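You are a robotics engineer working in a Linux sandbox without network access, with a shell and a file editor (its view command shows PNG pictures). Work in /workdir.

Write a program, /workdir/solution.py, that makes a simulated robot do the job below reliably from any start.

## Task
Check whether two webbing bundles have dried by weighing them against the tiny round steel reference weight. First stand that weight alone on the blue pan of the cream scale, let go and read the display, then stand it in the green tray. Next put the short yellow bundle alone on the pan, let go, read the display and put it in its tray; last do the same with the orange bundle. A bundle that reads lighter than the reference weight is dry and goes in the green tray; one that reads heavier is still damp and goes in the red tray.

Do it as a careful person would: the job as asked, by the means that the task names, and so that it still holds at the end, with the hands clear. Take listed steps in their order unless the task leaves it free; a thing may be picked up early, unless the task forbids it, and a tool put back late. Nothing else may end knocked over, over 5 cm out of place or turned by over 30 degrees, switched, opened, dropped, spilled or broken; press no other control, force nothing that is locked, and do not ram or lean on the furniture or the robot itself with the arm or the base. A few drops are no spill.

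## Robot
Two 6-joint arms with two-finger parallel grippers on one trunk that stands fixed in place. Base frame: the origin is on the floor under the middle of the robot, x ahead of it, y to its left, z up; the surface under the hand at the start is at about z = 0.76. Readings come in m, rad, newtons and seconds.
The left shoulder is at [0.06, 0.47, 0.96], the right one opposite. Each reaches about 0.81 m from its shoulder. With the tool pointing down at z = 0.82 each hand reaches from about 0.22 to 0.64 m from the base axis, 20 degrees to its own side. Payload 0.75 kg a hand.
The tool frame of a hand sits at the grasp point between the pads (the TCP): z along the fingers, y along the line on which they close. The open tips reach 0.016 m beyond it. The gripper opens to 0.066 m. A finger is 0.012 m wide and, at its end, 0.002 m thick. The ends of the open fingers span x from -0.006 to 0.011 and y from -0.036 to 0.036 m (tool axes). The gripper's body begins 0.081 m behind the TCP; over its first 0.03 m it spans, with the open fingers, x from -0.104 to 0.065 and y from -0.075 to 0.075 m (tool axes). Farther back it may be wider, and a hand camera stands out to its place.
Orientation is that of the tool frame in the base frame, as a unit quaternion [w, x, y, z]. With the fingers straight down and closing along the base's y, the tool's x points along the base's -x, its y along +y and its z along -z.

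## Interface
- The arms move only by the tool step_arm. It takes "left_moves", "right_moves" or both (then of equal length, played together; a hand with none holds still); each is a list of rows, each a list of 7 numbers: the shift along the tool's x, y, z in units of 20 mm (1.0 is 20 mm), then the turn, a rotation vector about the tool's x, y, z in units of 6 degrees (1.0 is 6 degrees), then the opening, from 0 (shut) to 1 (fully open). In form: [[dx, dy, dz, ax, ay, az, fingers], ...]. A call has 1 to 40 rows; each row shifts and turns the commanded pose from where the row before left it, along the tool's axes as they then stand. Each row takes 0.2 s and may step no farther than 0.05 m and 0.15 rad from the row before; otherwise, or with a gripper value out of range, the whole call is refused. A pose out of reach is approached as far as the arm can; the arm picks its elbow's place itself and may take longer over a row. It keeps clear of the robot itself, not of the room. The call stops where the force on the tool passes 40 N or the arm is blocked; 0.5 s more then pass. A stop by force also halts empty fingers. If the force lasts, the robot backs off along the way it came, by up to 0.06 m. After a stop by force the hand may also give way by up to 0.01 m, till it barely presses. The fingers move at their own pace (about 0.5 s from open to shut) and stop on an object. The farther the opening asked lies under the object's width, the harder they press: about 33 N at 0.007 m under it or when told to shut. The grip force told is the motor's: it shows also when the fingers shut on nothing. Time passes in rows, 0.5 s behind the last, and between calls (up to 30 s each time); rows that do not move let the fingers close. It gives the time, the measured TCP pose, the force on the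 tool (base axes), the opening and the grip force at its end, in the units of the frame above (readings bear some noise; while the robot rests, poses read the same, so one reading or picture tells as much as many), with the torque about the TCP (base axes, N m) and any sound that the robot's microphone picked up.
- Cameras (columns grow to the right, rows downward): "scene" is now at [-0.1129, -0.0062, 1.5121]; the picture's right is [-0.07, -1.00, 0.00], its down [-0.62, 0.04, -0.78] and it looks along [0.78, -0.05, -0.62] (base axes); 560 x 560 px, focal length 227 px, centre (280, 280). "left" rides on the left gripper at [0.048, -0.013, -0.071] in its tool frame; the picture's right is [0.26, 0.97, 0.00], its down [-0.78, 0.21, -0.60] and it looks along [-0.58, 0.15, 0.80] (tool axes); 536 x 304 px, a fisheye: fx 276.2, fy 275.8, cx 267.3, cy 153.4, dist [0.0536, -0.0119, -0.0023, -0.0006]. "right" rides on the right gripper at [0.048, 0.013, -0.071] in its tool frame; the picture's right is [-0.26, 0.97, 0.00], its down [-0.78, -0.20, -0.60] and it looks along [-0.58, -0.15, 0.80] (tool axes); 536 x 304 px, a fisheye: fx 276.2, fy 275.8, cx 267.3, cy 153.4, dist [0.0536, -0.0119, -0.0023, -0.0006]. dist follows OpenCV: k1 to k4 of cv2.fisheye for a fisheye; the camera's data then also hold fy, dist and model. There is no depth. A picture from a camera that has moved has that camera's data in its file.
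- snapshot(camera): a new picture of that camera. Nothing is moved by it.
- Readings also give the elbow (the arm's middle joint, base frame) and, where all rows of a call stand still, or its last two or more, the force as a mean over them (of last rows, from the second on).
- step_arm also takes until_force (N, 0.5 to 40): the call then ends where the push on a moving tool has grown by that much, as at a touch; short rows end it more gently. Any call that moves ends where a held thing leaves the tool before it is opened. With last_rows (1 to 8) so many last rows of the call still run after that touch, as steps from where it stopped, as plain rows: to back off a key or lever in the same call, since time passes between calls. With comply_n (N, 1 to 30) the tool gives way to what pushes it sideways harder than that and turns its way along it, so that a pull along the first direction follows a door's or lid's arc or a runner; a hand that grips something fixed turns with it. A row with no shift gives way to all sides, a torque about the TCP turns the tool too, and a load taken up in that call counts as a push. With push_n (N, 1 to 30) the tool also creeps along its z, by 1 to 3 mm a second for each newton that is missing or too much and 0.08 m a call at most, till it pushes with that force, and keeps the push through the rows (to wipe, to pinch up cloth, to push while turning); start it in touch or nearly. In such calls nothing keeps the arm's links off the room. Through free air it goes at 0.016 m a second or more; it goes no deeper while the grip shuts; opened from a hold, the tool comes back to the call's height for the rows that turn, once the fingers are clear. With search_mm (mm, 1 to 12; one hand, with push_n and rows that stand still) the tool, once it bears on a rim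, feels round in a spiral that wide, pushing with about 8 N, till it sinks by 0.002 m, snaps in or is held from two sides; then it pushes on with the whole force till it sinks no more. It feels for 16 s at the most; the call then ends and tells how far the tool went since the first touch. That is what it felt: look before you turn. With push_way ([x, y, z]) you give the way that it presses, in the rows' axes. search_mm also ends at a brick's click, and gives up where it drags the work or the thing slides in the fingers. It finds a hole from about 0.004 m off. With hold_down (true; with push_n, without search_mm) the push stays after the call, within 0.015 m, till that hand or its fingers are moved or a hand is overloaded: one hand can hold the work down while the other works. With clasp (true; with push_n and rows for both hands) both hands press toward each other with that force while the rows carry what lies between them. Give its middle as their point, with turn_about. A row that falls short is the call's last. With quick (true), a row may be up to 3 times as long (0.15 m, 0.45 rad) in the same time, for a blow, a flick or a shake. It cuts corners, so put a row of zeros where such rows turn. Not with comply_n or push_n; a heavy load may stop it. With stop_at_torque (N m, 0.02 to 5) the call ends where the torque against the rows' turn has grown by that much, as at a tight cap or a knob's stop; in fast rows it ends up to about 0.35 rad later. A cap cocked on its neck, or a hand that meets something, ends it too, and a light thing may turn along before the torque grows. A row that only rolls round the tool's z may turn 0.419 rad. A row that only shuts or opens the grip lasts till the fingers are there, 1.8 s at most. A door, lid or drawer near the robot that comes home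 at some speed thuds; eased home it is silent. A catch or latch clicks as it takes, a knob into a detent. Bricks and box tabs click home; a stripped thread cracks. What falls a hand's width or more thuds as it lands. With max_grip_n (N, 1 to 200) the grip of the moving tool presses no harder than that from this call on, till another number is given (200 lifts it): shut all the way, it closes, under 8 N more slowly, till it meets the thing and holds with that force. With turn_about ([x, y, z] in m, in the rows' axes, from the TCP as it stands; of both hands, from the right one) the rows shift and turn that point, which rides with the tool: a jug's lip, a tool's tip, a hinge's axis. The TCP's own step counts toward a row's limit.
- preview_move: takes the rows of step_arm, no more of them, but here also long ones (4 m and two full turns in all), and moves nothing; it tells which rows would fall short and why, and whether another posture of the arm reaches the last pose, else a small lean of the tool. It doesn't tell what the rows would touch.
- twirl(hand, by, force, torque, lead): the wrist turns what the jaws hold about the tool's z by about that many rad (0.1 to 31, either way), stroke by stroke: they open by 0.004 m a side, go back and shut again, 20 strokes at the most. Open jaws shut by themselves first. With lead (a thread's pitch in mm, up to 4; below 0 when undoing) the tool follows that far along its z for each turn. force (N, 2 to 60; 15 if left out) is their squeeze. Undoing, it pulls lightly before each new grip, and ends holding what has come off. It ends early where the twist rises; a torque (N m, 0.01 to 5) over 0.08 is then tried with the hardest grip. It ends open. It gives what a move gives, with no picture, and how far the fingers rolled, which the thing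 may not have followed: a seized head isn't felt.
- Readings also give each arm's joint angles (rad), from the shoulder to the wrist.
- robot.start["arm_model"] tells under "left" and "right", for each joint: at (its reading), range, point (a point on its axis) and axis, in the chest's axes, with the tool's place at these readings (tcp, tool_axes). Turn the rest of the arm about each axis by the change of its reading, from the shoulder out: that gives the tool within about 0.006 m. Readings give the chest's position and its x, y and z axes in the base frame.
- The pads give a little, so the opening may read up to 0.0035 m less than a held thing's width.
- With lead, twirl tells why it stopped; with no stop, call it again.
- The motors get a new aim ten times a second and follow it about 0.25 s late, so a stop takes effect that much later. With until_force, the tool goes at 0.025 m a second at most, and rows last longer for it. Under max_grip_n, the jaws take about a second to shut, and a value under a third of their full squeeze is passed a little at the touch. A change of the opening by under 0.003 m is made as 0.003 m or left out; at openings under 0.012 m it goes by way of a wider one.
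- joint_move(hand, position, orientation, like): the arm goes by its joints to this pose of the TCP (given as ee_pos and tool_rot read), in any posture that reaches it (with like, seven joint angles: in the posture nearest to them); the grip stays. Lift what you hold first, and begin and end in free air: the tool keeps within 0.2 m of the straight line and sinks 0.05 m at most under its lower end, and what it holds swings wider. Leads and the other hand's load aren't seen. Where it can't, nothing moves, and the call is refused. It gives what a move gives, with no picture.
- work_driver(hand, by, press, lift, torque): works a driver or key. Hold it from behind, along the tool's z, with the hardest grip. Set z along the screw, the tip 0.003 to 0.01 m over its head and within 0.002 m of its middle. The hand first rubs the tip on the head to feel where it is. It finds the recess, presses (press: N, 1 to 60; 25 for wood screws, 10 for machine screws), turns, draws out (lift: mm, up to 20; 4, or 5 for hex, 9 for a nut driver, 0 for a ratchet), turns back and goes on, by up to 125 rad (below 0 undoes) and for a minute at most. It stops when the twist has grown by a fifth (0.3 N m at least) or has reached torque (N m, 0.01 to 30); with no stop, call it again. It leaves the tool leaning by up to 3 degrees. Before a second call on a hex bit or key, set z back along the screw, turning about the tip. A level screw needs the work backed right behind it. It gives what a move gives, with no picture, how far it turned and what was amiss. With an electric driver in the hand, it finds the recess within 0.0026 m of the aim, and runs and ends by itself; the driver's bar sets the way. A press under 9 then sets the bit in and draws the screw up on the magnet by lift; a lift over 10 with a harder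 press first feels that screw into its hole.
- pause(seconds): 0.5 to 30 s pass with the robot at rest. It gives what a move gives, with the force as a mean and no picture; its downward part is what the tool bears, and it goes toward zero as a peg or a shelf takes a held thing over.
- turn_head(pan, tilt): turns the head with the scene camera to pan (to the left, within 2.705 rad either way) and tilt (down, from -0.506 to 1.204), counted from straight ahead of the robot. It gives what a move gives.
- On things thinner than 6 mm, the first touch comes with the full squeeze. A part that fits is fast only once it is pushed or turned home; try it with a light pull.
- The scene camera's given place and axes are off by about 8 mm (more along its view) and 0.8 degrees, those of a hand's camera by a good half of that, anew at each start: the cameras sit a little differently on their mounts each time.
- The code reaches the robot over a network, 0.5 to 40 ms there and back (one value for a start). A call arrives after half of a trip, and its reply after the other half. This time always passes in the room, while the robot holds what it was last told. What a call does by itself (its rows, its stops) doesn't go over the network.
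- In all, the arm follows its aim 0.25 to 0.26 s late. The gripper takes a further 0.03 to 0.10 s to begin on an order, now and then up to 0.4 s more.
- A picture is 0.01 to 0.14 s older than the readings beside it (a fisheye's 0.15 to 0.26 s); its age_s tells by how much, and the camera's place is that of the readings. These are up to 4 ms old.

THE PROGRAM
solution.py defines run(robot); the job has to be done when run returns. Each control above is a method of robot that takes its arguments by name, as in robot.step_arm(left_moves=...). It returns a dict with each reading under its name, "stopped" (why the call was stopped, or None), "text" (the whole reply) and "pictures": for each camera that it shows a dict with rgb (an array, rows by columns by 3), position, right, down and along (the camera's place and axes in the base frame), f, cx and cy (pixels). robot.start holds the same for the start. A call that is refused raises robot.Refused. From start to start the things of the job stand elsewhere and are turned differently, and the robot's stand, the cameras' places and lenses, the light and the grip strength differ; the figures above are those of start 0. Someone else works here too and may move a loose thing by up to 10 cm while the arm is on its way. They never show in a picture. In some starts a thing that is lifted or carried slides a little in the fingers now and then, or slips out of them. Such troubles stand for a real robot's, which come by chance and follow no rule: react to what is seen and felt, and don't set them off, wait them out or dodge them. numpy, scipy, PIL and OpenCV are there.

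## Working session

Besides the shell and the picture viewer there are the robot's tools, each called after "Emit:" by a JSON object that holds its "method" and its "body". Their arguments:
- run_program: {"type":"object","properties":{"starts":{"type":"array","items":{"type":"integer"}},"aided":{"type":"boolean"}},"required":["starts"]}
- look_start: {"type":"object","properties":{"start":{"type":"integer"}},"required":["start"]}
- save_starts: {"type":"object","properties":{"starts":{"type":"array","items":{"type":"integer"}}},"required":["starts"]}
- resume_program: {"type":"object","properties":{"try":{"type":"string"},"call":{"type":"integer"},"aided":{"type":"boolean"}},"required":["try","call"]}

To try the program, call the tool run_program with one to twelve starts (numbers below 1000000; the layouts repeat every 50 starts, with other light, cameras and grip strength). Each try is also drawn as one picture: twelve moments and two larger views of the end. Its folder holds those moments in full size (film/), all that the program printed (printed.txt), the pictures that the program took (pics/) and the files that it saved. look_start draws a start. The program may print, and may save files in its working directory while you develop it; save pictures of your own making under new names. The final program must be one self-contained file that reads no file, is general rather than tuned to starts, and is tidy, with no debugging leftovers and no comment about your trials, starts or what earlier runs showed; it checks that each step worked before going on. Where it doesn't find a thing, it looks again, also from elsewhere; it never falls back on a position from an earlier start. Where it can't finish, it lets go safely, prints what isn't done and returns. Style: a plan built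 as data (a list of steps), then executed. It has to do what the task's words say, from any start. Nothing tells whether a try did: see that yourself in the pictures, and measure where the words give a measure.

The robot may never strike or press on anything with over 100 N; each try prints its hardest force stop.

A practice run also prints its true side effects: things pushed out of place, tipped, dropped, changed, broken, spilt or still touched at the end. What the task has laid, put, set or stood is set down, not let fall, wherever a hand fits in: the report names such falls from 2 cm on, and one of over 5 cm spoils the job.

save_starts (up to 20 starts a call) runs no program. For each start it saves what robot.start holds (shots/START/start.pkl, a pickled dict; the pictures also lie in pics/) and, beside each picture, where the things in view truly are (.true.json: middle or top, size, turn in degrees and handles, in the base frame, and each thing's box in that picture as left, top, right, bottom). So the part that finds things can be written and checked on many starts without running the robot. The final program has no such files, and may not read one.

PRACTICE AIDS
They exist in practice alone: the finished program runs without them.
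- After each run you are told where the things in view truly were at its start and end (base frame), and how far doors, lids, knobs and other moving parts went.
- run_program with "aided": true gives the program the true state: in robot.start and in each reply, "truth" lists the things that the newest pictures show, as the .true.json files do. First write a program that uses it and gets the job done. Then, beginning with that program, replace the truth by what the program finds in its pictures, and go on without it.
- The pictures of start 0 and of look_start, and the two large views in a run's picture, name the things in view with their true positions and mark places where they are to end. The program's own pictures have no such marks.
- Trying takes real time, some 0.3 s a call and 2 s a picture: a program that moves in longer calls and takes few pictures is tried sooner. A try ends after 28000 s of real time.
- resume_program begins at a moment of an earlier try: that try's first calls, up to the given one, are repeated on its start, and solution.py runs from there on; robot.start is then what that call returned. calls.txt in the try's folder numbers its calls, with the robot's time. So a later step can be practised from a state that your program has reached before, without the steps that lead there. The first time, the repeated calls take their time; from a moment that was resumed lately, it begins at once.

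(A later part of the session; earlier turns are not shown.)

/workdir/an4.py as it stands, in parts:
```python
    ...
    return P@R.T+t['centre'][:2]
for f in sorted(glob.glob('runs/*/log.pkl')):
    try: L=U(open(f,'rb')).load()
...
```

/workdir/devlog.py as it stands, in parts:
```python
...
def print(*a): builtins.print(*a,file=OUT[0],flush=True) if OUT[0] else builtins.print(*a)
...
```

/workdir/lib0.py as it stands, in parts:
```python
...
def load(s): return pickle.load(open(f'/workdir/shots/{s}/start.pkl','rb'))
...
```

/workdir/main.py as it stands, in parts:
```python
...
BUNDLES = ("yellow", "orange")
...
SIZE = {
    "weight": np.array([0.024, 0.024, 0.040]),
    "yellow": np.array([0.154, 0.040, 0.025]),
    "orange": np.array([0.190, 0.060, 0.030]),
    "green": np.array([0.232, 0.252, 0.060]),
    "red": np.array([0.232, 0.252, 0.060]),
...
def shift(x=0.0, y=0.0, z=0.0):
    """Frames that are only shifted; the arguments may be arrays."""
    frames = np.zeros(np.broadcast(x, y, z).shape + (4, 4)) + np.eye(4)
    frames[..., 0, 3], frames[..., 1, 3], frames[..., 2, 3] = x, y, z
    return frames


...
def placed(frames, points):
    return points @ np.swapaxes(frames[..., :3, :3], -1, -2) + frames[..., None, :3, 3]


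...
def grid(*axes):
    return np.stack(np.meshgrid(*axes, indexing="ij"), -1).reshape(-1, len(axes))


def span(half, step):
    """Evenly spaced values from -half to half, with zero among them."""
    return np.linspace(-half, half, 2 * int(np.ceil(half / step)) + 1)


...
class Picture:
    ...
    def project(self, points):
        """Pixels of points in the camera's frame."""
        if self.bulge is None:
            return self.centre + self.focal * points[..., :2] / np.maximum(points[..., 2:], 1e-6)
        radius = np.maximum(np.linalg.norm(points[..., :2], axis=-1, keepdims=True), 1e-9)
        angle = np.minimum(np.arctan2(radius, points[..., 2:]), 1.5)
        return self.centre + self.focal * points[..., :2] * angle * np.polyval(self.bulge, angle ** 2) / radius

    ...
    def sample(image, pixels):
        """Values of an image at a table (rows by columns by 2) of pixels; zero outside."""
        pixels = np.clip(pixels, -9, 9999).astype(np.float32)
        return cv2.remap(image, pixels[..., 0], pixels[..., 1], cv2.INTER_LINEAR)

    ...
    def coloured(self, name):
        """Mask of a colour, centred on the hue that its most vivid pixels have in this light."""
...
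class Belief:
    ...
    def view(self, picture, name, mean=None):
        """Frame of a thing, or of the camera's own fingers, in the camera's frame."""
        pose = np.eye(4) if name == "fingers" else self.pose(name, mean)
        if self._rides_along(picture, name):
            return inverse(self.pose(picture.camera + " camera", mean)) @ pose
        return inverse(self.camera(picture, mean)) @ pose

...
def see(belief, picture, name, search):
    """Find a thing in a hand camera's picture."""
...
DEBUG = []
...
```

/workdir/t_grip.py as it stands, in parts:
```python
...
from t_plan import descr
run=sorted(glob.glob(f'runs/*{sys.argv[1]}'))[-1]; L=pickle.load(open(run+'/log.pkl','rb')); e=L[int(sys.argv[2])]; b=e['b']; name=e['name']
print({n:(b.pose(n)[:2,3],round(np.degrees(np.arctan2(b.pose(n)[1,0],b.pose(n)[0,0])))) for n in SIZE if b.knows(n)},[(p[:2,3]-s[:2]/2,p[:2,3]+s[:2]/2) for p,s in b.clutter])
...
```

```bash
cd /workdir; grep -A42 "weight: reads" runs/024_start27/dev.txt | cut -c1-175 | sed 's/change \[[^]]*\] \[[^]]*\]//; s/err \[[^]]*\] rot \[[^]]*\] F\[[^]]*\]//' | sed -n 12,43p; echo ...; grep -B6 -A16 "yellow has slipped" runs/024_start27/dev.txt | cut -c1-175 | sed 's/change \[[^]]*\] \[[^]]*\]//; s/err \[[^]]*\] rot \[[^]]*\] F\[[^]]*\]//'
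```

```text
 #104   look33 weight ok  true-err [0.0 1.3 0.1] z0.884 [(0.02, 0.55)] 0.1s
 #105 l move [0.567 0.116 0.914] h-60 t42 r-0  op56.0
 #106 l move [0.567 0.116 0.889] h-60 t42 r-0  op56.0
 #108 l move [0.567 0.115 0.918] h-60 t42 r-0  op22.9
 #109   look34 weight FAIL  true-err [0.5 1.2 0.1] z0.912  0.0s
   !! 110 stopped in row 4 (left hand): the held thing left the tool; the commanded pose is now the measured one []
 #110 let go [0.566 0.111 0.927] h-60 t41 r-1 thing [0.567 0.108 0.903] tilt 1.4
 #110 l trav [0.537 0.005 0.943] h-76 t42 r0  op0.0
>> setback: weight has slipped out of the fingers
 #111 l move [0.566 0.111 0.967] h-60 t41 r-1  op0.0
 grip weight left [0.566 0.111 0.889] h-61 t42 r0 op56 gap16 off4 C5.8 ('scale', ('right',), False)
 #113 l trav [0.533 0.157 0.951] h-60 t30 r0  op0.0
 #115   look35 weight ok  true-err [-2.5 0.5 0.0] z0.884 [(0.02, 0.63)] 0.1s
 #117   look36 weight ok  true-err [-2.1 0.5 0.0] z0.884 [(0.02, 0.63)] 0.1s
 grip weight left [0.555 0.108 0.889] h-1 t42 r0 op56 gap16 off0 C5.8 ('scale', ('right',), False)
 #118 l trav [0.49  0.109 0.975] h-1 t42 r0  op65.9
 #120   look37 weight ok  true-err [-0.7 0.7 0.0] z0.884 [(0.02, 0.56)] 0.1s
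 #121 l move [0.557 0.108 0.945] h-1 t42 r0  op55.8
 #122   look38 weight ok  true-err [0.2 0.7 0.0] z0.884 [(0.02, 0.47)] 0.1s
 #123 l move [0.558 0.108 0.93 ] h-1 t42 r0  op55.8
 #124   look39 weight ok  true-err [0.5 0.7 0.0] z0.884 [(0.02, 0.61)] 0.1s
 #125 l move [0.558 0.108 0.914] h-1 t42 r0  op55.8
 #126 l move [0.558 0.108 0.889] h-1 t42 r0  op55.8
 #128 l move [0.557 0.107 0.918] h-1 t42 r-0  op23.0
 #129   look40 weight FAIL  true-err [0.6 0.9 -0.9] z0.914  0.0s
 #130 l trav [0.55  0.005 0.943] h-61 t42 r0  op23.0
 #131   look41 weight FAIL  true-err [0.8 0.9 -1.5] z0.938  0.0s
 #132 l move [0.55  0.005 0.923] h-61 t42 r0  op23.0
 #144 touch err -1.5 F[0.5 0.3 -3.1]
 #144 let go [0.552 0.005 0.888] h-61 t43 r0 thing [0.556 0.001 0.864] tilt 0.9
 #146 l move [0.552 0.005 0.936] h-61 t43 r0  op55.8
 #147   look42 weight ok  true-err [1.3 0.4 0.0] z0.884 [(0.02, 0.53)] 0.1s
...
 #212 touch err -1.6 F[1.9 1.0 -0.9]
 #214 r move [ 0.456 -0.459  0.815] h-15 t9 r14  op40.2
 #215   look61 yellow ok  true-err [0.2 -2.6 0.7] z0.802 -2.1 [('y', 0.016, 0.9, True)] 0.4s
   !! 216 stopped in row 1 (right hand): the held thing left the tool; the commanded pose is now the measured one []
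 #216 let go [ 0.457 -0.458  0.821] h-15 t10 r14 thing [ 0.477 -0.458  0.797] tilt 0.7
 #216 r trav [ 0.533 -0.075  0.943] h-3 t10 r14  op0.0
>> setback: yellow has slipped out of the fingers
 #217 r move [ 0.457 -0.458  0.901] h-15 t10 r14  op0.0
 grip yellow right [ 0.458 -0.458  0.789] h-14 t10 r14 op52 gap4 off19 C7.1 ('scale', (), False)
 #219 r trav [ 0.389 -0.466  0.89 ] h15 t10 r0  op0.0
 #221   look62 yellow ok  true-err [-1.6 -5.9 0.5] z0.772 -2.2 [('y', 0.016, 0.88, True)] 0.4s
 #223   look63 yellow ok  true-err [-1.5 -5.9 0.6] z0.772 -2.4 [('y', 0.016, 0.88, True)] 0.3s
 grip yellow right [ 0.458 -0.46   0.79 ] h-12 t19 r14 op52 gap4 off11 C6.2 ('scale', (), False)
 #224 r trav [ 0.418 -0.451  0.862] h-12 t19 r14  op65.8
 #226   look64 yellow ok  true-err [-1.4 -5.6 0.5] z0.772 -2.3 [('y', 0.016, 0.88, True)] 0.3s
 #227 r move [ 0.459 -0.459  0.832] h-12 t19 r14  op51.7
 #228   look65 yellow ok  true-err [-2.1 -5.8 0.5] z0.772 -2.1 [('y', 0.016, 0.88, True)] 0.2s
 #229 r move [ 0.458 -0.46   0.817] h-12 t19 r14  op51.7
 #230   look66 yellow ok  true-err [-2.3 -5.8 0.5] z0.772 -2.2 [('y', 0.016, 0.87, True)] 0.3s
 #231 r move [ 0.458 -0.46   0.801] h-12 t20 r14  op51.7
 #232 r move [ 0.458 -0.46   0.796] h-12 t20 r14  op51.7
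 #238 touch err -1.3 F[0.1 0.2 0.1]
 #240 r move [ 0.463 -0.461  0.816] h-13 t21 r14  op40.3
```

View /workdir/v/m.png

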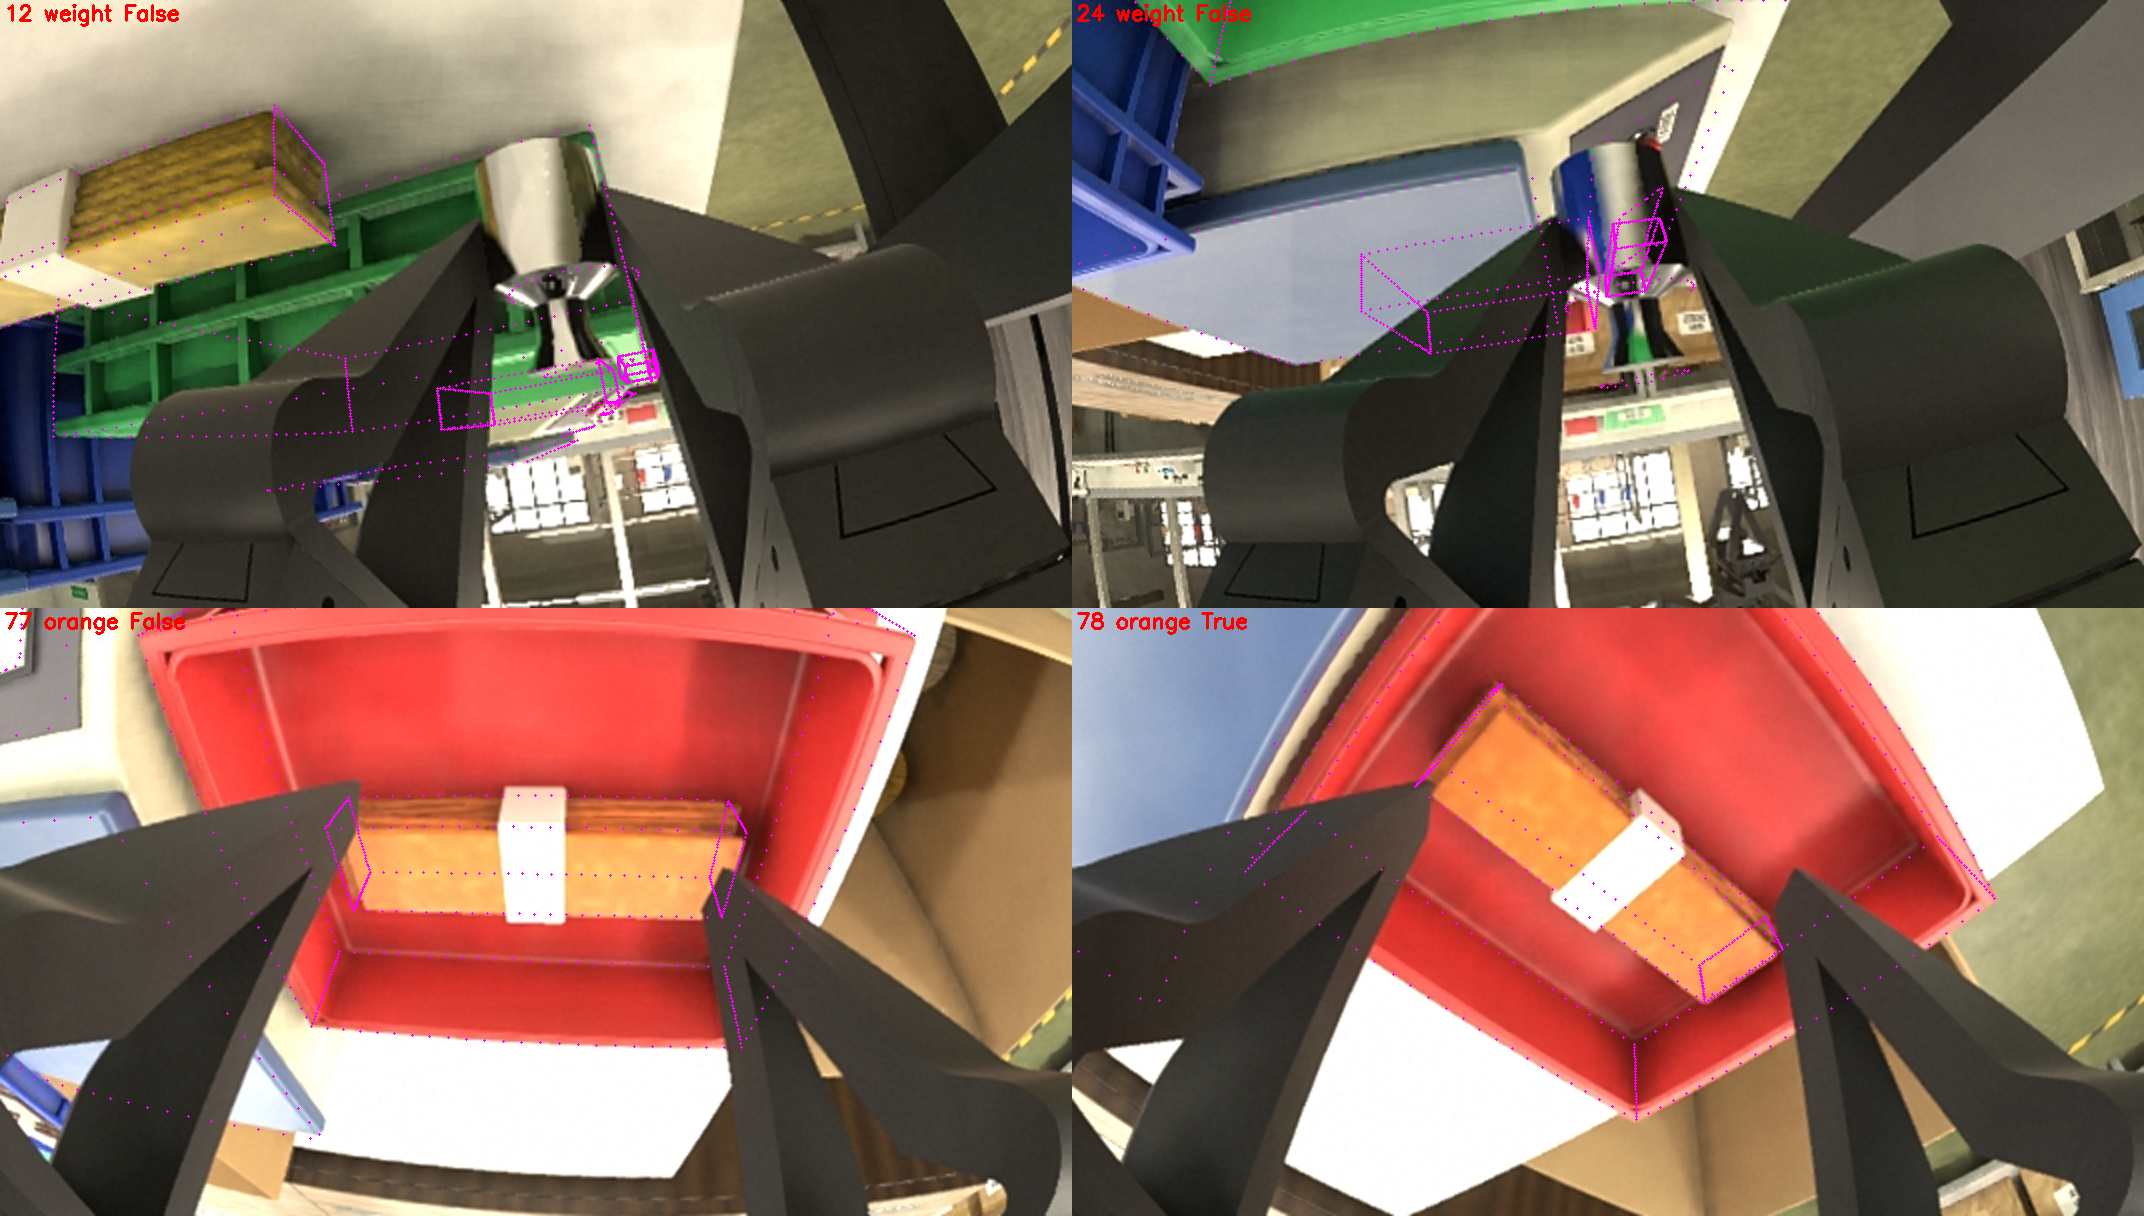

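```bash
cd /workdir && cat > d2.py <<'P'
import pickle,sys,glob
import devlog,main
from main import *
run=sorted(glob.glob(f'runs/*{sys.argv[1]}'))[-1]; L=pickle.load(open(run+'/log.pkl','rb'))
for i in map(int,sys.argv[2:]):
    e=L[i]; b,p,n=e['b'],e['p'],e['name']
    r=see(b,p,n,False); print(i,n,r is not None,main.DEBUG); main.DEBUG.clear()
    if n in BUNDLES:
        top=b.view(p,n)@shift(z=SIZE[n][2])
        for xs in ([0],[-.03,.03]):
            px=p.project(placed(top,grid(xs,span(.01,.005),[0.]))); print(np.median(p.sample(p.hsv,px[None])[0],axis=0),p.sample(p.coloured(n),px[None]).mean(),np.median(p.sample(p.smooth,px[None])[0],axis=0))
P
python d2.py 023_start35 77 78 79; sed -n 1,75p src/c_pic.py
```

```text
77 orange False [('o', 0.016, 0.9, True)]
[104.388   0.2   254.867] 0.0 [254.839 254.735 254.645]
[ 35.447 147.352 254.394] 0.0 [254.394 193.038 107.176]
78 orange True [('o', 0.016, 0.89, True)]
[159.867   0.133 254.702] 0.0 [254.416 254.673 254.664]
[ 30.269 166.421 254.694] 0.5 [254.694 169.828  88.543]
79 orange True [('o', 0.016, 0.89, True)]
[205.469   0.346 254.943] 0.0 [254.824 254.598 254.605]
[ 25.527 178.14  254.822] 1.0 [254.822 150.043  76.756]


# ------------------------------------------------------------------ pictures

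class Picture:
    """One picture with its lens, and the posture of the arm that took it."""

    def __init__(self, camera, data, joints=None, opening=None):
        self.camera, self.joints, self.opening = camera, joints, opening
        self.rgb = np.ascontiguousarray(data["rgb"], np.uint8)
        axes = Rotation.from_matrix(np.array([data["right"], data["down"], data["along"]]).T).as_matrix()
        self.given_pose = frame(data["position"], axes)
        self.focal = np.array([data["f"], data.get("fy", data["f"])])
        self.centre = np.array([data["cx"], data["cy"]])
        self.bulge = np.r_[np.array(data["dist"])[::-1], 1.0] if data.get("model") == "fisheye" else None
        self.size = np.array(self.rgb.shape[1::-1])

    def project(self, points):
        """Pixels of points in the camera's frame."""
        if self.bulge is None:
            return self.centre + self.focal * points[..., :2] / np.maximum(points[..., 2:], 1e-6)
        radius = np.maximum(np.linalg.norm(points[..., :2], axis=-1, keepdims=True), 1e-9)
        angle = np.minimum(np.arctan2(radius, points[..., 2:]), 1.5)
        return self.centre + self.focal * points[..., :2] * angle * np.polyval(self.bulge, angle ** 2) / radius

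    def rays(self, pixels):
        """Unit directions of pixels in the camera's frame."""
        flat = (pixels - self.centre) / self.focal
        if self.bulge is None:
            return unit(np.c_[flat, np.ones(len(flat))])
        angle = radius = np.linalg.norm(flat, axis=1)
        for _ in range(6):
            angle = radius / np.polyval(self.bulge, angle ** 2)
        return np.c_[unit(flat) * np.sin(angle)[:, None], np.cos(angle)]

    def shows(self, pixels, margin=2):
        return np.all((pixels >= margin) & (pixels <= self.size - 1 - margin), axis=-1)

    @staticmethod
    def sample(image, pixels):
        """Values of an image at a table (rows by columns by 2) of pixels; zero outside."""
        pixels = np.clip(pixels, -9, 9999).astype(np.float32)
        return cv2.remap(image, pixels[..., 0], pixels[..., 1], cv2.INTER_LINEAR)

    @cached_property
    def smooth(self):
        return cv2.GaussianBlur(self.rgb.astype(np.float32), (0, 0), 0.7)

    @cached_property
    def hsv(self):
        return cv2.cvtColor(self.smooth, cv2.COLOR_RGB2HSV) * np.float32([1, 255, 1])

    def coloured(self, name):
        """Mask of a colour, centred on the hue that its most vivid pixels have in this light."""
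        hue, leeway, least_saturation = COLOUR[name]
        off = (self.hsv[..., 0] - hue + 180) % 360 - 180
        strong = (self.hsv[..., 1] > least_saturation) & (self.hsv[..., 2] > 40)
        vividness = cv2.erode(np.ptp(self.smooth, axis=2) * (strong & (np.abs(off) < leeway)), np.ones((3, 3)))
        vivid = vividness > max(0.75 * vividness.max(), 80)
        if vivid.sum() > 20:
            off = off - np.median(off[vivid])
        return cv2.morphologyEx((strong & (np.abs(off) < leeway)).astype(np.uint8), cv2.MORPH_OPEN, np.ones((3, 3)))

    def hull(self, points, margin=0):
        """Mask of the convex hull of points in the camera's frame, grown by a margin in pixels."""
        mask = np.zeros(self.rgb.shape[:2], np.uint8)
        corners = cv2.convexHull(np.round(np.clip(self.project(points), -3000, 3000)).astype(np.int32))
        return cv2.dilate(cv2.fillConvexPoly(mask, corners, 1), np.ones((2 * margin + 1,) * 2)) > 0

    @cached_property
    def _gradients(self):
        """Colour gradients as a doubled-angle vector, their squared size, and the size that grain alone gives."""
        gx, gy = (cv2.Sobel(self.smooth, cv2.CV_32F, *order) / 8 for order in ((1, 0), (0, 1)))
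        xx, yy, xy = (gx * gx).sum(2), (gy * gy).sum(2), (gx * gy).sum(2)
        return np.dstack([xx - yy, 2 * xy]), xx + yy, float(np.sqrt(np.percentile(xx + yy, 30)))
```

```bash
cd /workdir && ls && wc -l src/*.py main.py final.py && cat build.sh && cat src/a_head.py src/c_pic.py
```

```text
__pycache__
an1.py
an2.py
an3.py
an4.py
an5.py
an6.py
bc.py
build.sh
cal1.py
cal2.py
cal3.py
col.py
col2.py
col3.py
d1.py
d2.py
dev.py
dev_solution.py
devlog.py
e1.py
e2.py
e3.py
e4.py
e5.py
ed1.py
fallback1.py
final.py
fing.py
fr.py
lib0.py
m1.py
m2.py
m3.py
m4.py
m5.py
m6.py
main.py
meas.py
mont.py
pics
pnp0.py
raw.py
runs
shots
show.py
solution.py
src
src_ctx4
src_ctx5
src_ctx6
start0
t_band.py
t_c2.py
t_c3.py
t_crate.py
t_grip.py
t_hover.py
t_l2.py
t_lean.py
t_lie.py
t_plan.py
t_replay.py
t_scene.py
t_see.py
t_spots.py
t_tight.py
t_wide.py
t_y.py
tab.py
v
v_spots.py
vis0.py
wc.py
wprof.py
ws.py
wt.py
x_drop.py
x_drop2.py
   112 src/a_head.py
   120 src/b_geom.py
   204 src/c_pic.py
   177 src/d_belief.py
   458 src/e_see.py
   278 src/f_plan.py
    77 src/g_arm.py
   485 src/h_job.py
  1911 main.py
  1904 final.py
  5726 total
#!/bin/sh
cd /workdir && cat src/[a-z]_*.py > main.py
python - <<'P'
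import re
s=''.join(l for l in open('main.py') if 'DEBUG' not in l)
s=re.sub(r'\n{4,}','\n\n\n',s)
open('final.py','w').write(s)
P
"""Weigh two webbing bundles against a steel reference weight and sort them into trays."""
import copy
from collections import Counter
from functools import cached_property
from itertools import islice, product
from typing import NamedTuple

import cv2
import numpy as np
from scipy.spatial.transform import Rotation

# Each step names a method of Job and gives its arguments.
PLAN = [
    ("survey",),
    ("put", "weight", "scale"),
    ("read", "weight"),
    ("put", "weight", "green"),
    ("put", "yellow", "scale"),
    ("read", "yellow"),
    ("sort", "yellow"),
    ("put", "orange", "scale"),
    ("read", "orange"),
    ("sort", "orange"),
    ("finish",),
]

# ------------------------------------------------------------------ what the things are like
# Metres and radians. A thing's frame lies in the middle of its underside, with z up.

TABLE_Z = 0.76
HANDS = ("left", "right")
TRAYS = ("green", "red")
BUNDLES = ("yellow", "orange")
LOADS = ("weight",) + BUNDLES
SIZE = {
    "weight": np.array([0.024, 0.024, 0.040]),
    "yellow": np.array([0.154, 0.040, 0.025]),
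    "orange": np.array([0.190, 0.060, 0.030]),
    "green": np.array([0.232, 0.252, 0.060]),
    "red": np.array([0.232, 0.252, 0.060]),
    "scale": np.array([0.380, 0.310, 0.104]),
}
# The coloured box that shows of a thing. A tray narrows downward; a bundle's white band stands out round its layers.
SHOWN = {"yellow": (0.153, 0.034, 0.024, 0.0015), "orange": (0.190, 0.054, 0.028, 0.002),
         "green": (0.238, 0.259, 0.060, 0.0015), "red": (0.238, 0.259, 0.060, 0.0015)}
BAND_LENGTH = 0.0265
TRAY_WALL, TRAY_FLOOR = 0.009, 0.004
# Crates stand behind the trays; other gear takes up the bench from this far beside the outer tray's middle.
CLUTTER_HEIGHT, FREE_BESIDE_TRAY = 0.12, 0.46
# The middle, from that tray, and the half size of the spare stretch of bench between the two.
SPARE_MIDDLE, SPARE_HALF = (-0.02, -0.29), np.array([0.135, 0.16])
PAN_MIDDLE, PAN_HALF = np.array([0.055, 0.0, 0.104]), np.array([0.133, 0.153])
LEVEL = {"scale": TABLE_Z + PAN_MIDDLE[2], "green": TABLE_Z + TRAY_FLOOR, "red": TABLE_Z + TRAY_FLOOR}
# Least and greatest x and y of the part of the bench that the hands can work on.
WORKSPACE = np.array([[0.265, -0.78], [0.76, 0.62]])
# Corners of the dark front panel and of the lit display, as the reader sees them, clockwise from top left.
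PANEL = np.array([[-107, 133, 88], [-107, -133, 88], [-189, -133, 43], [-189, 133, 43]]) / 1000
DISPLAY = np.array([[-130, 105, 75.7], [-130, -17, 75.7], [-163, -17, 57.5], [-163, 105, 57.5]]) / 1000
# Radius and height of the weight at its foot, the rim of its body, both ends of its neck, and its knob.
FOOT, RIM, COLLAR, NECK, KNOB = np.array([[12, 0], [12, 25], [4.2, 30], [4.2, 34], [8, 40]]) / 1000
# Hue, leeway of the hue (degrees) and least saturation (of 255).
COLOUR = {"green": (128, 26, 60), "red": (1, 11, 90), "orange": (21, 6.5, 95),
          "yellow": (46, 10, 85), "blue": (225, 20, 100)}
# The display's digits. Their pitch and the width of the " g" behind them are shares of the display's width.
DIGIT_PITCH, UNIT_WIDTH = 0.142, 0.234
DIGIT_ART = """
...++#+... ...+++.... ...+##+... ...+#++... .....+#+.. ..+++++++. ...++#+... +#######+. ...+##+... ...++++...
..######+. .+####+... .+######+. .+######+. ....+###.. .+#######. ..######+. +########. .+######+. .+######..
.###..+##. .##+##+... .##+..+##. +##+..###. ...+####.. .+#+...... .+##..+#+. ......+##. .##+..+##. .##+..###.
.##+...##. ....##+... ......+##. ......+##. ...##+##.. .##+...... .##+...... .....+##.. .##+..+##. +##...+##.
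.##....##+ ....##+... ......###. .....+##+. ..##..##.. .#######.. .##+++++.. .....##+.. .+##++##+. +##...+##+
.##....##+ ....##+... ....+###.. ...+###+.. .##...##.. .########. +########. ....##+... ..+#####.. .###.+###+
.##....##+ ....##.... ...+##+... ....++##+. +#+...##.. .......##+ +##+..+##+ ...+##.... .##+..+##. .+#######+
.##+...##. ....##.... ..+##+.... ......+##. #########+ .......### .##....##+ ...##+.... +##....##+ ......+##.
.##+..+##. ....##.... .###...... +##...+##+ +#+######+ .++....##+ .##+...##+ ..+##+.... +##....##+ ..+...+##.
.+##++##+. .++####++. +####++++. .###++###. .....+##.. .###++###. .+##++###. ..+##..... .###..###. .###++##+.
..+####+.. .########. +########. ..#####+.. ......##.. ..+#####.. ..+####+.. ..+##..... ..######.. ..+####...
"""

# ------------------------------------------------------------------ what the robot is like

SHOULDER = {"left": np.array([0.06, 0.47, 0.96]), "right": np.array([0.06, -0.47, 0.96])}
UPPER_ARM, FOREARM, WRIST_TO_TCP = np.array([0.06, 0.0, 0.3]), 0.3, 0.2
FULL_OPENING = 0.066
# Outline of an open finger as the hand camera sees it, in the tool frame.
FINGER_OUTLINE = np.array([[13.7, 45.9, -10], [8.4, 33, 17.6], [-2, 33, 17.6], [-16.2, 36.6, -25]]) / 1000
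# Cuts through a finger along the tool's z: z, least x, greatest x, thickness.
FINGER_CUTS = np.array([[17.6, -2, 8.5, 2], [0, -8, 12, 9], [-20, -15, 16, 17], [-40, -22, 22, 23],
                        [-55, -28, 28, 26], [-75, -30, 30, 26]]) / 1000
# Least and greatest corner of the gripper's rail, its camera, the bracket opposite and the wrist.
HAND_BLOCKS = np.array([[[-25, -75, -100], [25, 75, -75]], [[30, -35, -100], [65, 35, -70]],
                        [[-110, -35, -150], [-60, 35, -100]], [[-40, -40, -240], [40, 40, -100]]]) / 1000
PINCH = np.array([0.003, 0.0, 0.010])
# The wrist stays this near its shoulder, at work and on the way: on a straight arm friction reads as a great force.
LONGEST_REACH, EASY_REACH = 0.59, 0.565
# How far the command has to lead each joint for it to move, backward and forward: with the wrist at its usual
# distance from the shoulder, and more for each metre beyond that.
JOINT_LAG = np.array([[-3, -42, -14, -3, -5, -3], [3, -4, 2, 3, 4, 4]]) / 1000
USUAL_REACH, LAG_BY_REACH = 0.4, np.array([[0, -75, 0, 0, 0, 0], [0, -35, 0, 0, 0, 0]]) / 1000
# Spread of the joints' errors at first, and what one radian of travel and one short move add to it.
JOINT_ERROR = np.array([25, 15, 25, 45, 40, 70]) / 1000
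JOINT_DRIFT = np.array([25, 20, 25, 40, 40, 45]) / 1000
JOINT_PLAY = np.array([2, 2, 3, 5, 5, 7]) / 1000
# The range in which each joint is at ease, and how far beyond it begins to be strained.
JOINT_EASE = np.array([[-1.4, -1.0, 1.05, -0.6, 0.8, -2.5], [1.4, 0.8, 2.3, 0.6, 1.75, 2.5]])
JOINT_GIVE = np.array([0.5, 0.3, 0.35, 0.8, 0.35, 0.22])
PARKED = {"left": (0.27, 0.42, 1.08), "right": (0.27, -0.42, 1.08)}
# How a hand camera looks at a thing: from how far, and at what angle above its axis.
GAZE = {"weight": (0.17, 0.2), "yellow": (0.23, 0.1), "orange": (0.26, 0.1), "scale": (0.2, 0.3)}
WIDE_GAZE, HAND_SIGHT = (0.28, 0.1), 0.36
# Metres a row.
BRISK, GENTLE = 0.022, 0.007


# ------------------------------------------------------------------ pictures

class Picture:
    """One picture with its lens, and the posture of the arm that took it."""

    def __init__(self, camera, data, joints=None, opening=None):
        self.camera, self.joints, self.opening = camera, joints, opening
        self.rgb = np.ascontiguousarray(data["rgb"], np.uint8)
        axes = Rotation.from_matrix(np.array([data["right"], data["down"], data["along"]]).T).as_matrix()
        self.given_pose = frame(data["position"], axes)
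        self.focal = np.array([data["f"], data.get("fy", data["f"])])
        self.centre = np.array([data["cx"], data["cy"]])
        self.bulge = np.r_[np.array(data["dist"])[::-1], 1.0] if data.get("model") == "fisheye" else None
        self.size = np.array(self.rgb.shape[1::-1])

    def project(self, points):
        """Pixels of points in the camera's frame."""
        if self.bulge is None:
            return self.centre + self.focal * points[..., :2] / np.maximum(points[..., 2:], 1e-6)
        radius = np.maximum(np.linalg.norm(points[..., :2], axis=-1, keepdims=True), 1e-9)
        angle = np.minimum(np.arctan2(radius, points[..., 2:]), 1.5)
        return self.centre + self.focal * points[..., :2] * angle * np.polyval(self.bulge, angle ** 2) / radius

    def rays(self, pixels):
        """Unit directions of pixels in the camera's frame."""
        flat = (pixels - self.centre) / self.focal
        if self.bulge is None:
            return unit(np.c_[flat, np.ones(len(flat))])
        angle = radius = np.linalg.norm(flat, axis=1)
        for _ in range(6):
            angle = radius / np.polyval(self.bulge, angle ** 2)
        return np.c_[unit(flat) * np.sin(angle)[:, None], np.cos(angle)]

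    def shows(self, pixels, margin=2):
        return np.all((pixels >= margin) & (pixels <= self.size - 1 - margin), axis=-1)

    @staticmethod
    def sample(image, pixels):
        """Values of an image at a table (rows by columns by 2) of pixels; zero outside."""
        pixels = np.clip(pixels, -9, 9999).astype(np.float32)
        return cv2.remap(image, pixels[..., 0], pixels[..., 1], cv2.INTER_LINEAR)

    @cached_property
    def smooth(self):
        return cv2.GaussianBlur(self.rgb.astype(np.float32), (0, 0), 0.7)

    @cached_property
    def hsv(self):
        return cv2.cvtColor(self.smooth, cv2.COLOR_RGB2HSV) * np.float32([1, 255, 1])

    def coloured(self, name):
        """Mask of a colour, centred on the hue that its most vivid pixels have in this light."""
        hue, leeway, least_saturation = COLOUR[name]
        off = (self.hsv[..., 0] - hue + 180) % 360 - 180
        strong = (self.hsv[..., 1] > least_saturation) & (self.hsv[..., 2] > 40)
        vividness = cv2.erode(np.ptp(self.smooth, axis=2) * (strong & (np.abs(off) < leeway)), np.ones((3, 3)))
        vivid = vividness > max(0.75 * vividness.max(), 80)
        if vivid.sum() > 20:
            off = off - np.median(off[vivid])
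        return cv2.morphologyEx((strong & (np.abs(off) < leeway)).astype(np.uint8), cv2.MORPH_OPEN, np.ones((3, 3)))

    def hull(self, points, margin=0):
        """Mask of the convex hull of points in the camera's frame, grown by a margin in pixels."""
        mask = np.zeros(self.rgb.shape[:2], np.uint8)
        corners = cv2.convexHull(np.round(np.clip(self.project(points), -3000, 3000)).astype(np.int32))
        return cv2.dilate(cv2.fillConvexPoly(mask, corners, 1), np.ones((2 * margin + 1,) * 2)) > 0

    @cached_property
    def _gradients(self):
        """Colour gradients as a doubled-angle vector, their squared size, and the size that grain alone gives."""
        gx, gy = (cv2.Sobel(self.smooth, cv2.CV_32F, *order) / 8 for order in ((1, 0), (0, 1)))
        xx, yy, xy = (gx * gx).sum(2), (gy * gy).sum(2), (gx * gy).sum(2)
        return np.dstack([xx - yy, 2 * xy]), xx + yy, float(np.sqrt(np.percentile(xx + yy, 30)))

    @property
    def grain(self):
        return max(self._gradients[2], 0.6)

    @cached_property
    def edge_field(self):
        """Direction of the edges as a doubled-angle vector whose length nears 1 on a clear edge."""
        doubled, power, _ = self._gradients
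        return doubled / (power + (5 * self.grain) ** 2)[..., None]


class Outline:
    """Sharp edges of a thing, as points with a direction, in the thing's frame. They may fall into groups."""

    def __init__(self, points, directions, groups=0):
        self.points, self.directions, self.groups = points, unit(directions), groups + np.zeros(len(points), int)

    @classmethod
    def of_groups(cls, *parts):
        whole = sum(parts[1:], parts[0])
        return cls(whole.points, whole.directions, np.repeat(range(len(parts)), [len(part.points) for part in parts]))

    @classmethod
    def of_lines(cls, lines, spacing):
        points, directions = [], []
        for a, b in lines:
            count = max(4, round(np.linalg.norm(b - a) / spacing))
            points += [a + (b - a) * (k + 0.5) / count for k in range(count)]
            directions += [b - a] * count
        return cls(np.array(points), np.array(directions))

    @classmethod
    def of_polygons(cls, polygons, spacing):
        return cls.of_lines([line for p in polygons for line in zip(p, np.roll(p, 1, axis=0))], spacing)

    @classmethod
    def of_ring(cls, ring, arc, count):
        """The part of a ring (radius, height) round the z axis that lies within an arc to either side of +x."""
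        angles = arc * np.linspace(-0.95, 0.95, count)
        x, y = np.cos(angles), np.sin(angles)
        return cls(np.c_[ring[0] * x, ring[0] * y, ring[1] + 0 * x], np.c_[-y, x, 0 * x])

    @classmethod
    def of_streaks(cls, low, high, angles, count):
        """Lines that run from one ring to another, at these angles from +x."""
        angles, shares = grid(angles, (np.arange(count) + 0.5) / count).T
        a, b = (np.c_[radius * np.cos(angles), radius * np.sin(angles), z + 0 * angles] for radius, z in (low, high))
        return cls(a + (b - a) * shares[:, None], b - a)

    def __add__(self, other):
        return Outline(np.vstack([self.points, other.points]), np.vstack([self.directions, other.directions]))

    def moved(self, pose):
        return Outline(placed(pose, self.points), self.directions @ pose[:3, :3].T, self.groups)

    def part(self, chosen):
        return Outline(self.points[chosen], self.directions[chosen], self.groups[chosen])

    def seen(self, picture, views):
        """Pixels and normals of the edges, for frames of the thing in the camera's frame."""
        pixels = picture.project(placed(views, self.points))
        along = unit(picture.project(placed(views, self.points + 1e-4 * self.directions)) - pixels)
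        return pixels, along[..., ::-1] * [-1, 1]

    def match(self, picture, views):
        """For each of many views, how well the picture has every group of these edges: 0 by chance, 1 at best."""
        members, scores = self.groups[:, None] == np.unique(self.groups), []
        for batch in np.array_split(views, len(views) // 4000 + 1):
            pixels, normals = self.seen(picture, batch)
            field, (nx, ny) = picture.sample(picture.edge_field, pixels), np.moveaxis(normals, -1, 0)
            scores.append((field[..., 0] * (nx * nx - ny * ny) + field[..., 1] * 2 * nx * ny) @ members / members.sum(0))
        return np.exp(np.log(np.maximum(np.vstack(scores), 0.01)).mean(1))

    def search(self, picture, views, *stages):
        """The best view and its match. Each stage tries its steps from the best views so far."""
        scores = self.match(picture, views)
        for steps in stages:
            views = (views[np.argsort(-scores)[:30], None] @ steps).reshape(-1, 4, 4)
            scores = self.match(picture, views)
        return views[np.argmax(scores)], scores.max()

    def misfit(self, picture, view, reach):
        """Pair the edges with those in the picture; gives their distances in pixels as a function of the view."""
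        pixels, normals = self.seen(picture, view)
        offsets = span(reach, 0.2)
        probes = pixels[:, None] + offsets[:, None] * normals[:, None]
        contrast = np.linalg.norm(picture.sample(picture.smooth, probes + normals[:, None])
                                  - picture.sample(picture.smooth, probes - normals[:, None]), axis=-1)
        best = np.argmax(contrast * (1 - 0.3 * (offsets / reach) ** 2), axis=1)
        found = pixels + offsets[best, None] * normals
        clear = ((contrast.max(1) > 7 * picture.grain) & (np.abs(offsets[best]) < reach - 0.1)
                 & picture.shows(pixels, reach + 2))
        points, found, normals = self.points[clear], found[clear], normals[clear]
        return lambda view: ((picture.project(placed(view, points)) - found) * normals).sum(1)


def outside_box(rays, view, corners):
    """Angles by which rays miss a box with these eight corners; negative for those that meet it."""
    seen = placed(view, corners)
    planes = unit(np.cross(seen[BOX_EDGES[:, 0]], seen[BOX_EDGES[:, 1]]))
    planes = np.vstack([planes, -planes])
    planes = planes[(planes @ seen.T).max(1) < 1e-9]
    return (rays @ planes.T).max(1) if len(planes) else np.ones(len(rays))


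def box_corners(length, width, height, inset=0.0):
    """Corners of a box whose underside may be drawn in all round."""
    return np.array([[x * (length / 2 - inset * (1 - z)), y * (width / 2 - inset * (1 - z)), z * height]
                     for x, y, z in product((-1, 1), (-1, 1), (0, 1))])


BOX_EDGES = np.array([(k, k | bit) for k in range(8) for bit in (1, 2, 4) if not k & bit])
CORNERS = {name: box_corners(*shape) for name, shape in SHOWN.items()}
EDGES = {name: box_edges(*bounds(size)) for name, size in SIZE.items()}
FINGERS = Outline.of_lines([(a * [1, side, 1], b * [1, side, 1]) for side in (1, -1)
                            for a, b in zip(FINGER_OUTLINE, FINGER_OUTLINE[1:])], 0.0025)
PAN = PAN_MIDDLE + np.array([[1, 1, 0], [1, -1, 0], [-1, -1, 0], [-1, 1, 0]]) * np.r_[PAN_HALF, 0]
SCALE_TOP = Outline.of_polygons([PAN, PANEL, DISPLAY], 0.02)
SCALE_FRONT = Outline.of_polygons([DISPLAY], 0.006)
# The weight for a viewer toward +x. Its polished faces mirror the room as streaks that run along them.
WEIGHT_RIMS = Outline.of_ring(KNOB, np.pi, 20) + Outline.of_ring(RIM, 1.9, 20)
WEIGHT_TOP = WEIGHT_RIMS + Outline.of_ring(FOOT, 1.2, 6) + Outline.of_streaks(RIM, COLLAR, np.linspace(-1.8, 1.8, 16), 1)
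WEIGHT_SIDE = Outline.of_groups(
    Outline.of_ring(FOOT, 1.0, 10),
    Outline.of_ring(RIM, 1.2, 10) + Outline.of_ring(KNOB, 1.2, 6),
    Outline.of_streaks(FOOT, RIM, np.linspace(-0.9, 0.9, 10), 3),
    Outline.of_streaks(COLLAR, NECK, np.linspace(-1.4, 1.4, 5), 2) + Outline.of_streaks(NECK, KNOB, [-1.57, 1.57], 3))
WEIGHT_FLANK = Outline.of_streaks(FOOT + [0, 0.002], RIM - [0, 0.002], np.linspace(-1.1, 1.1, 23), 6).points
```

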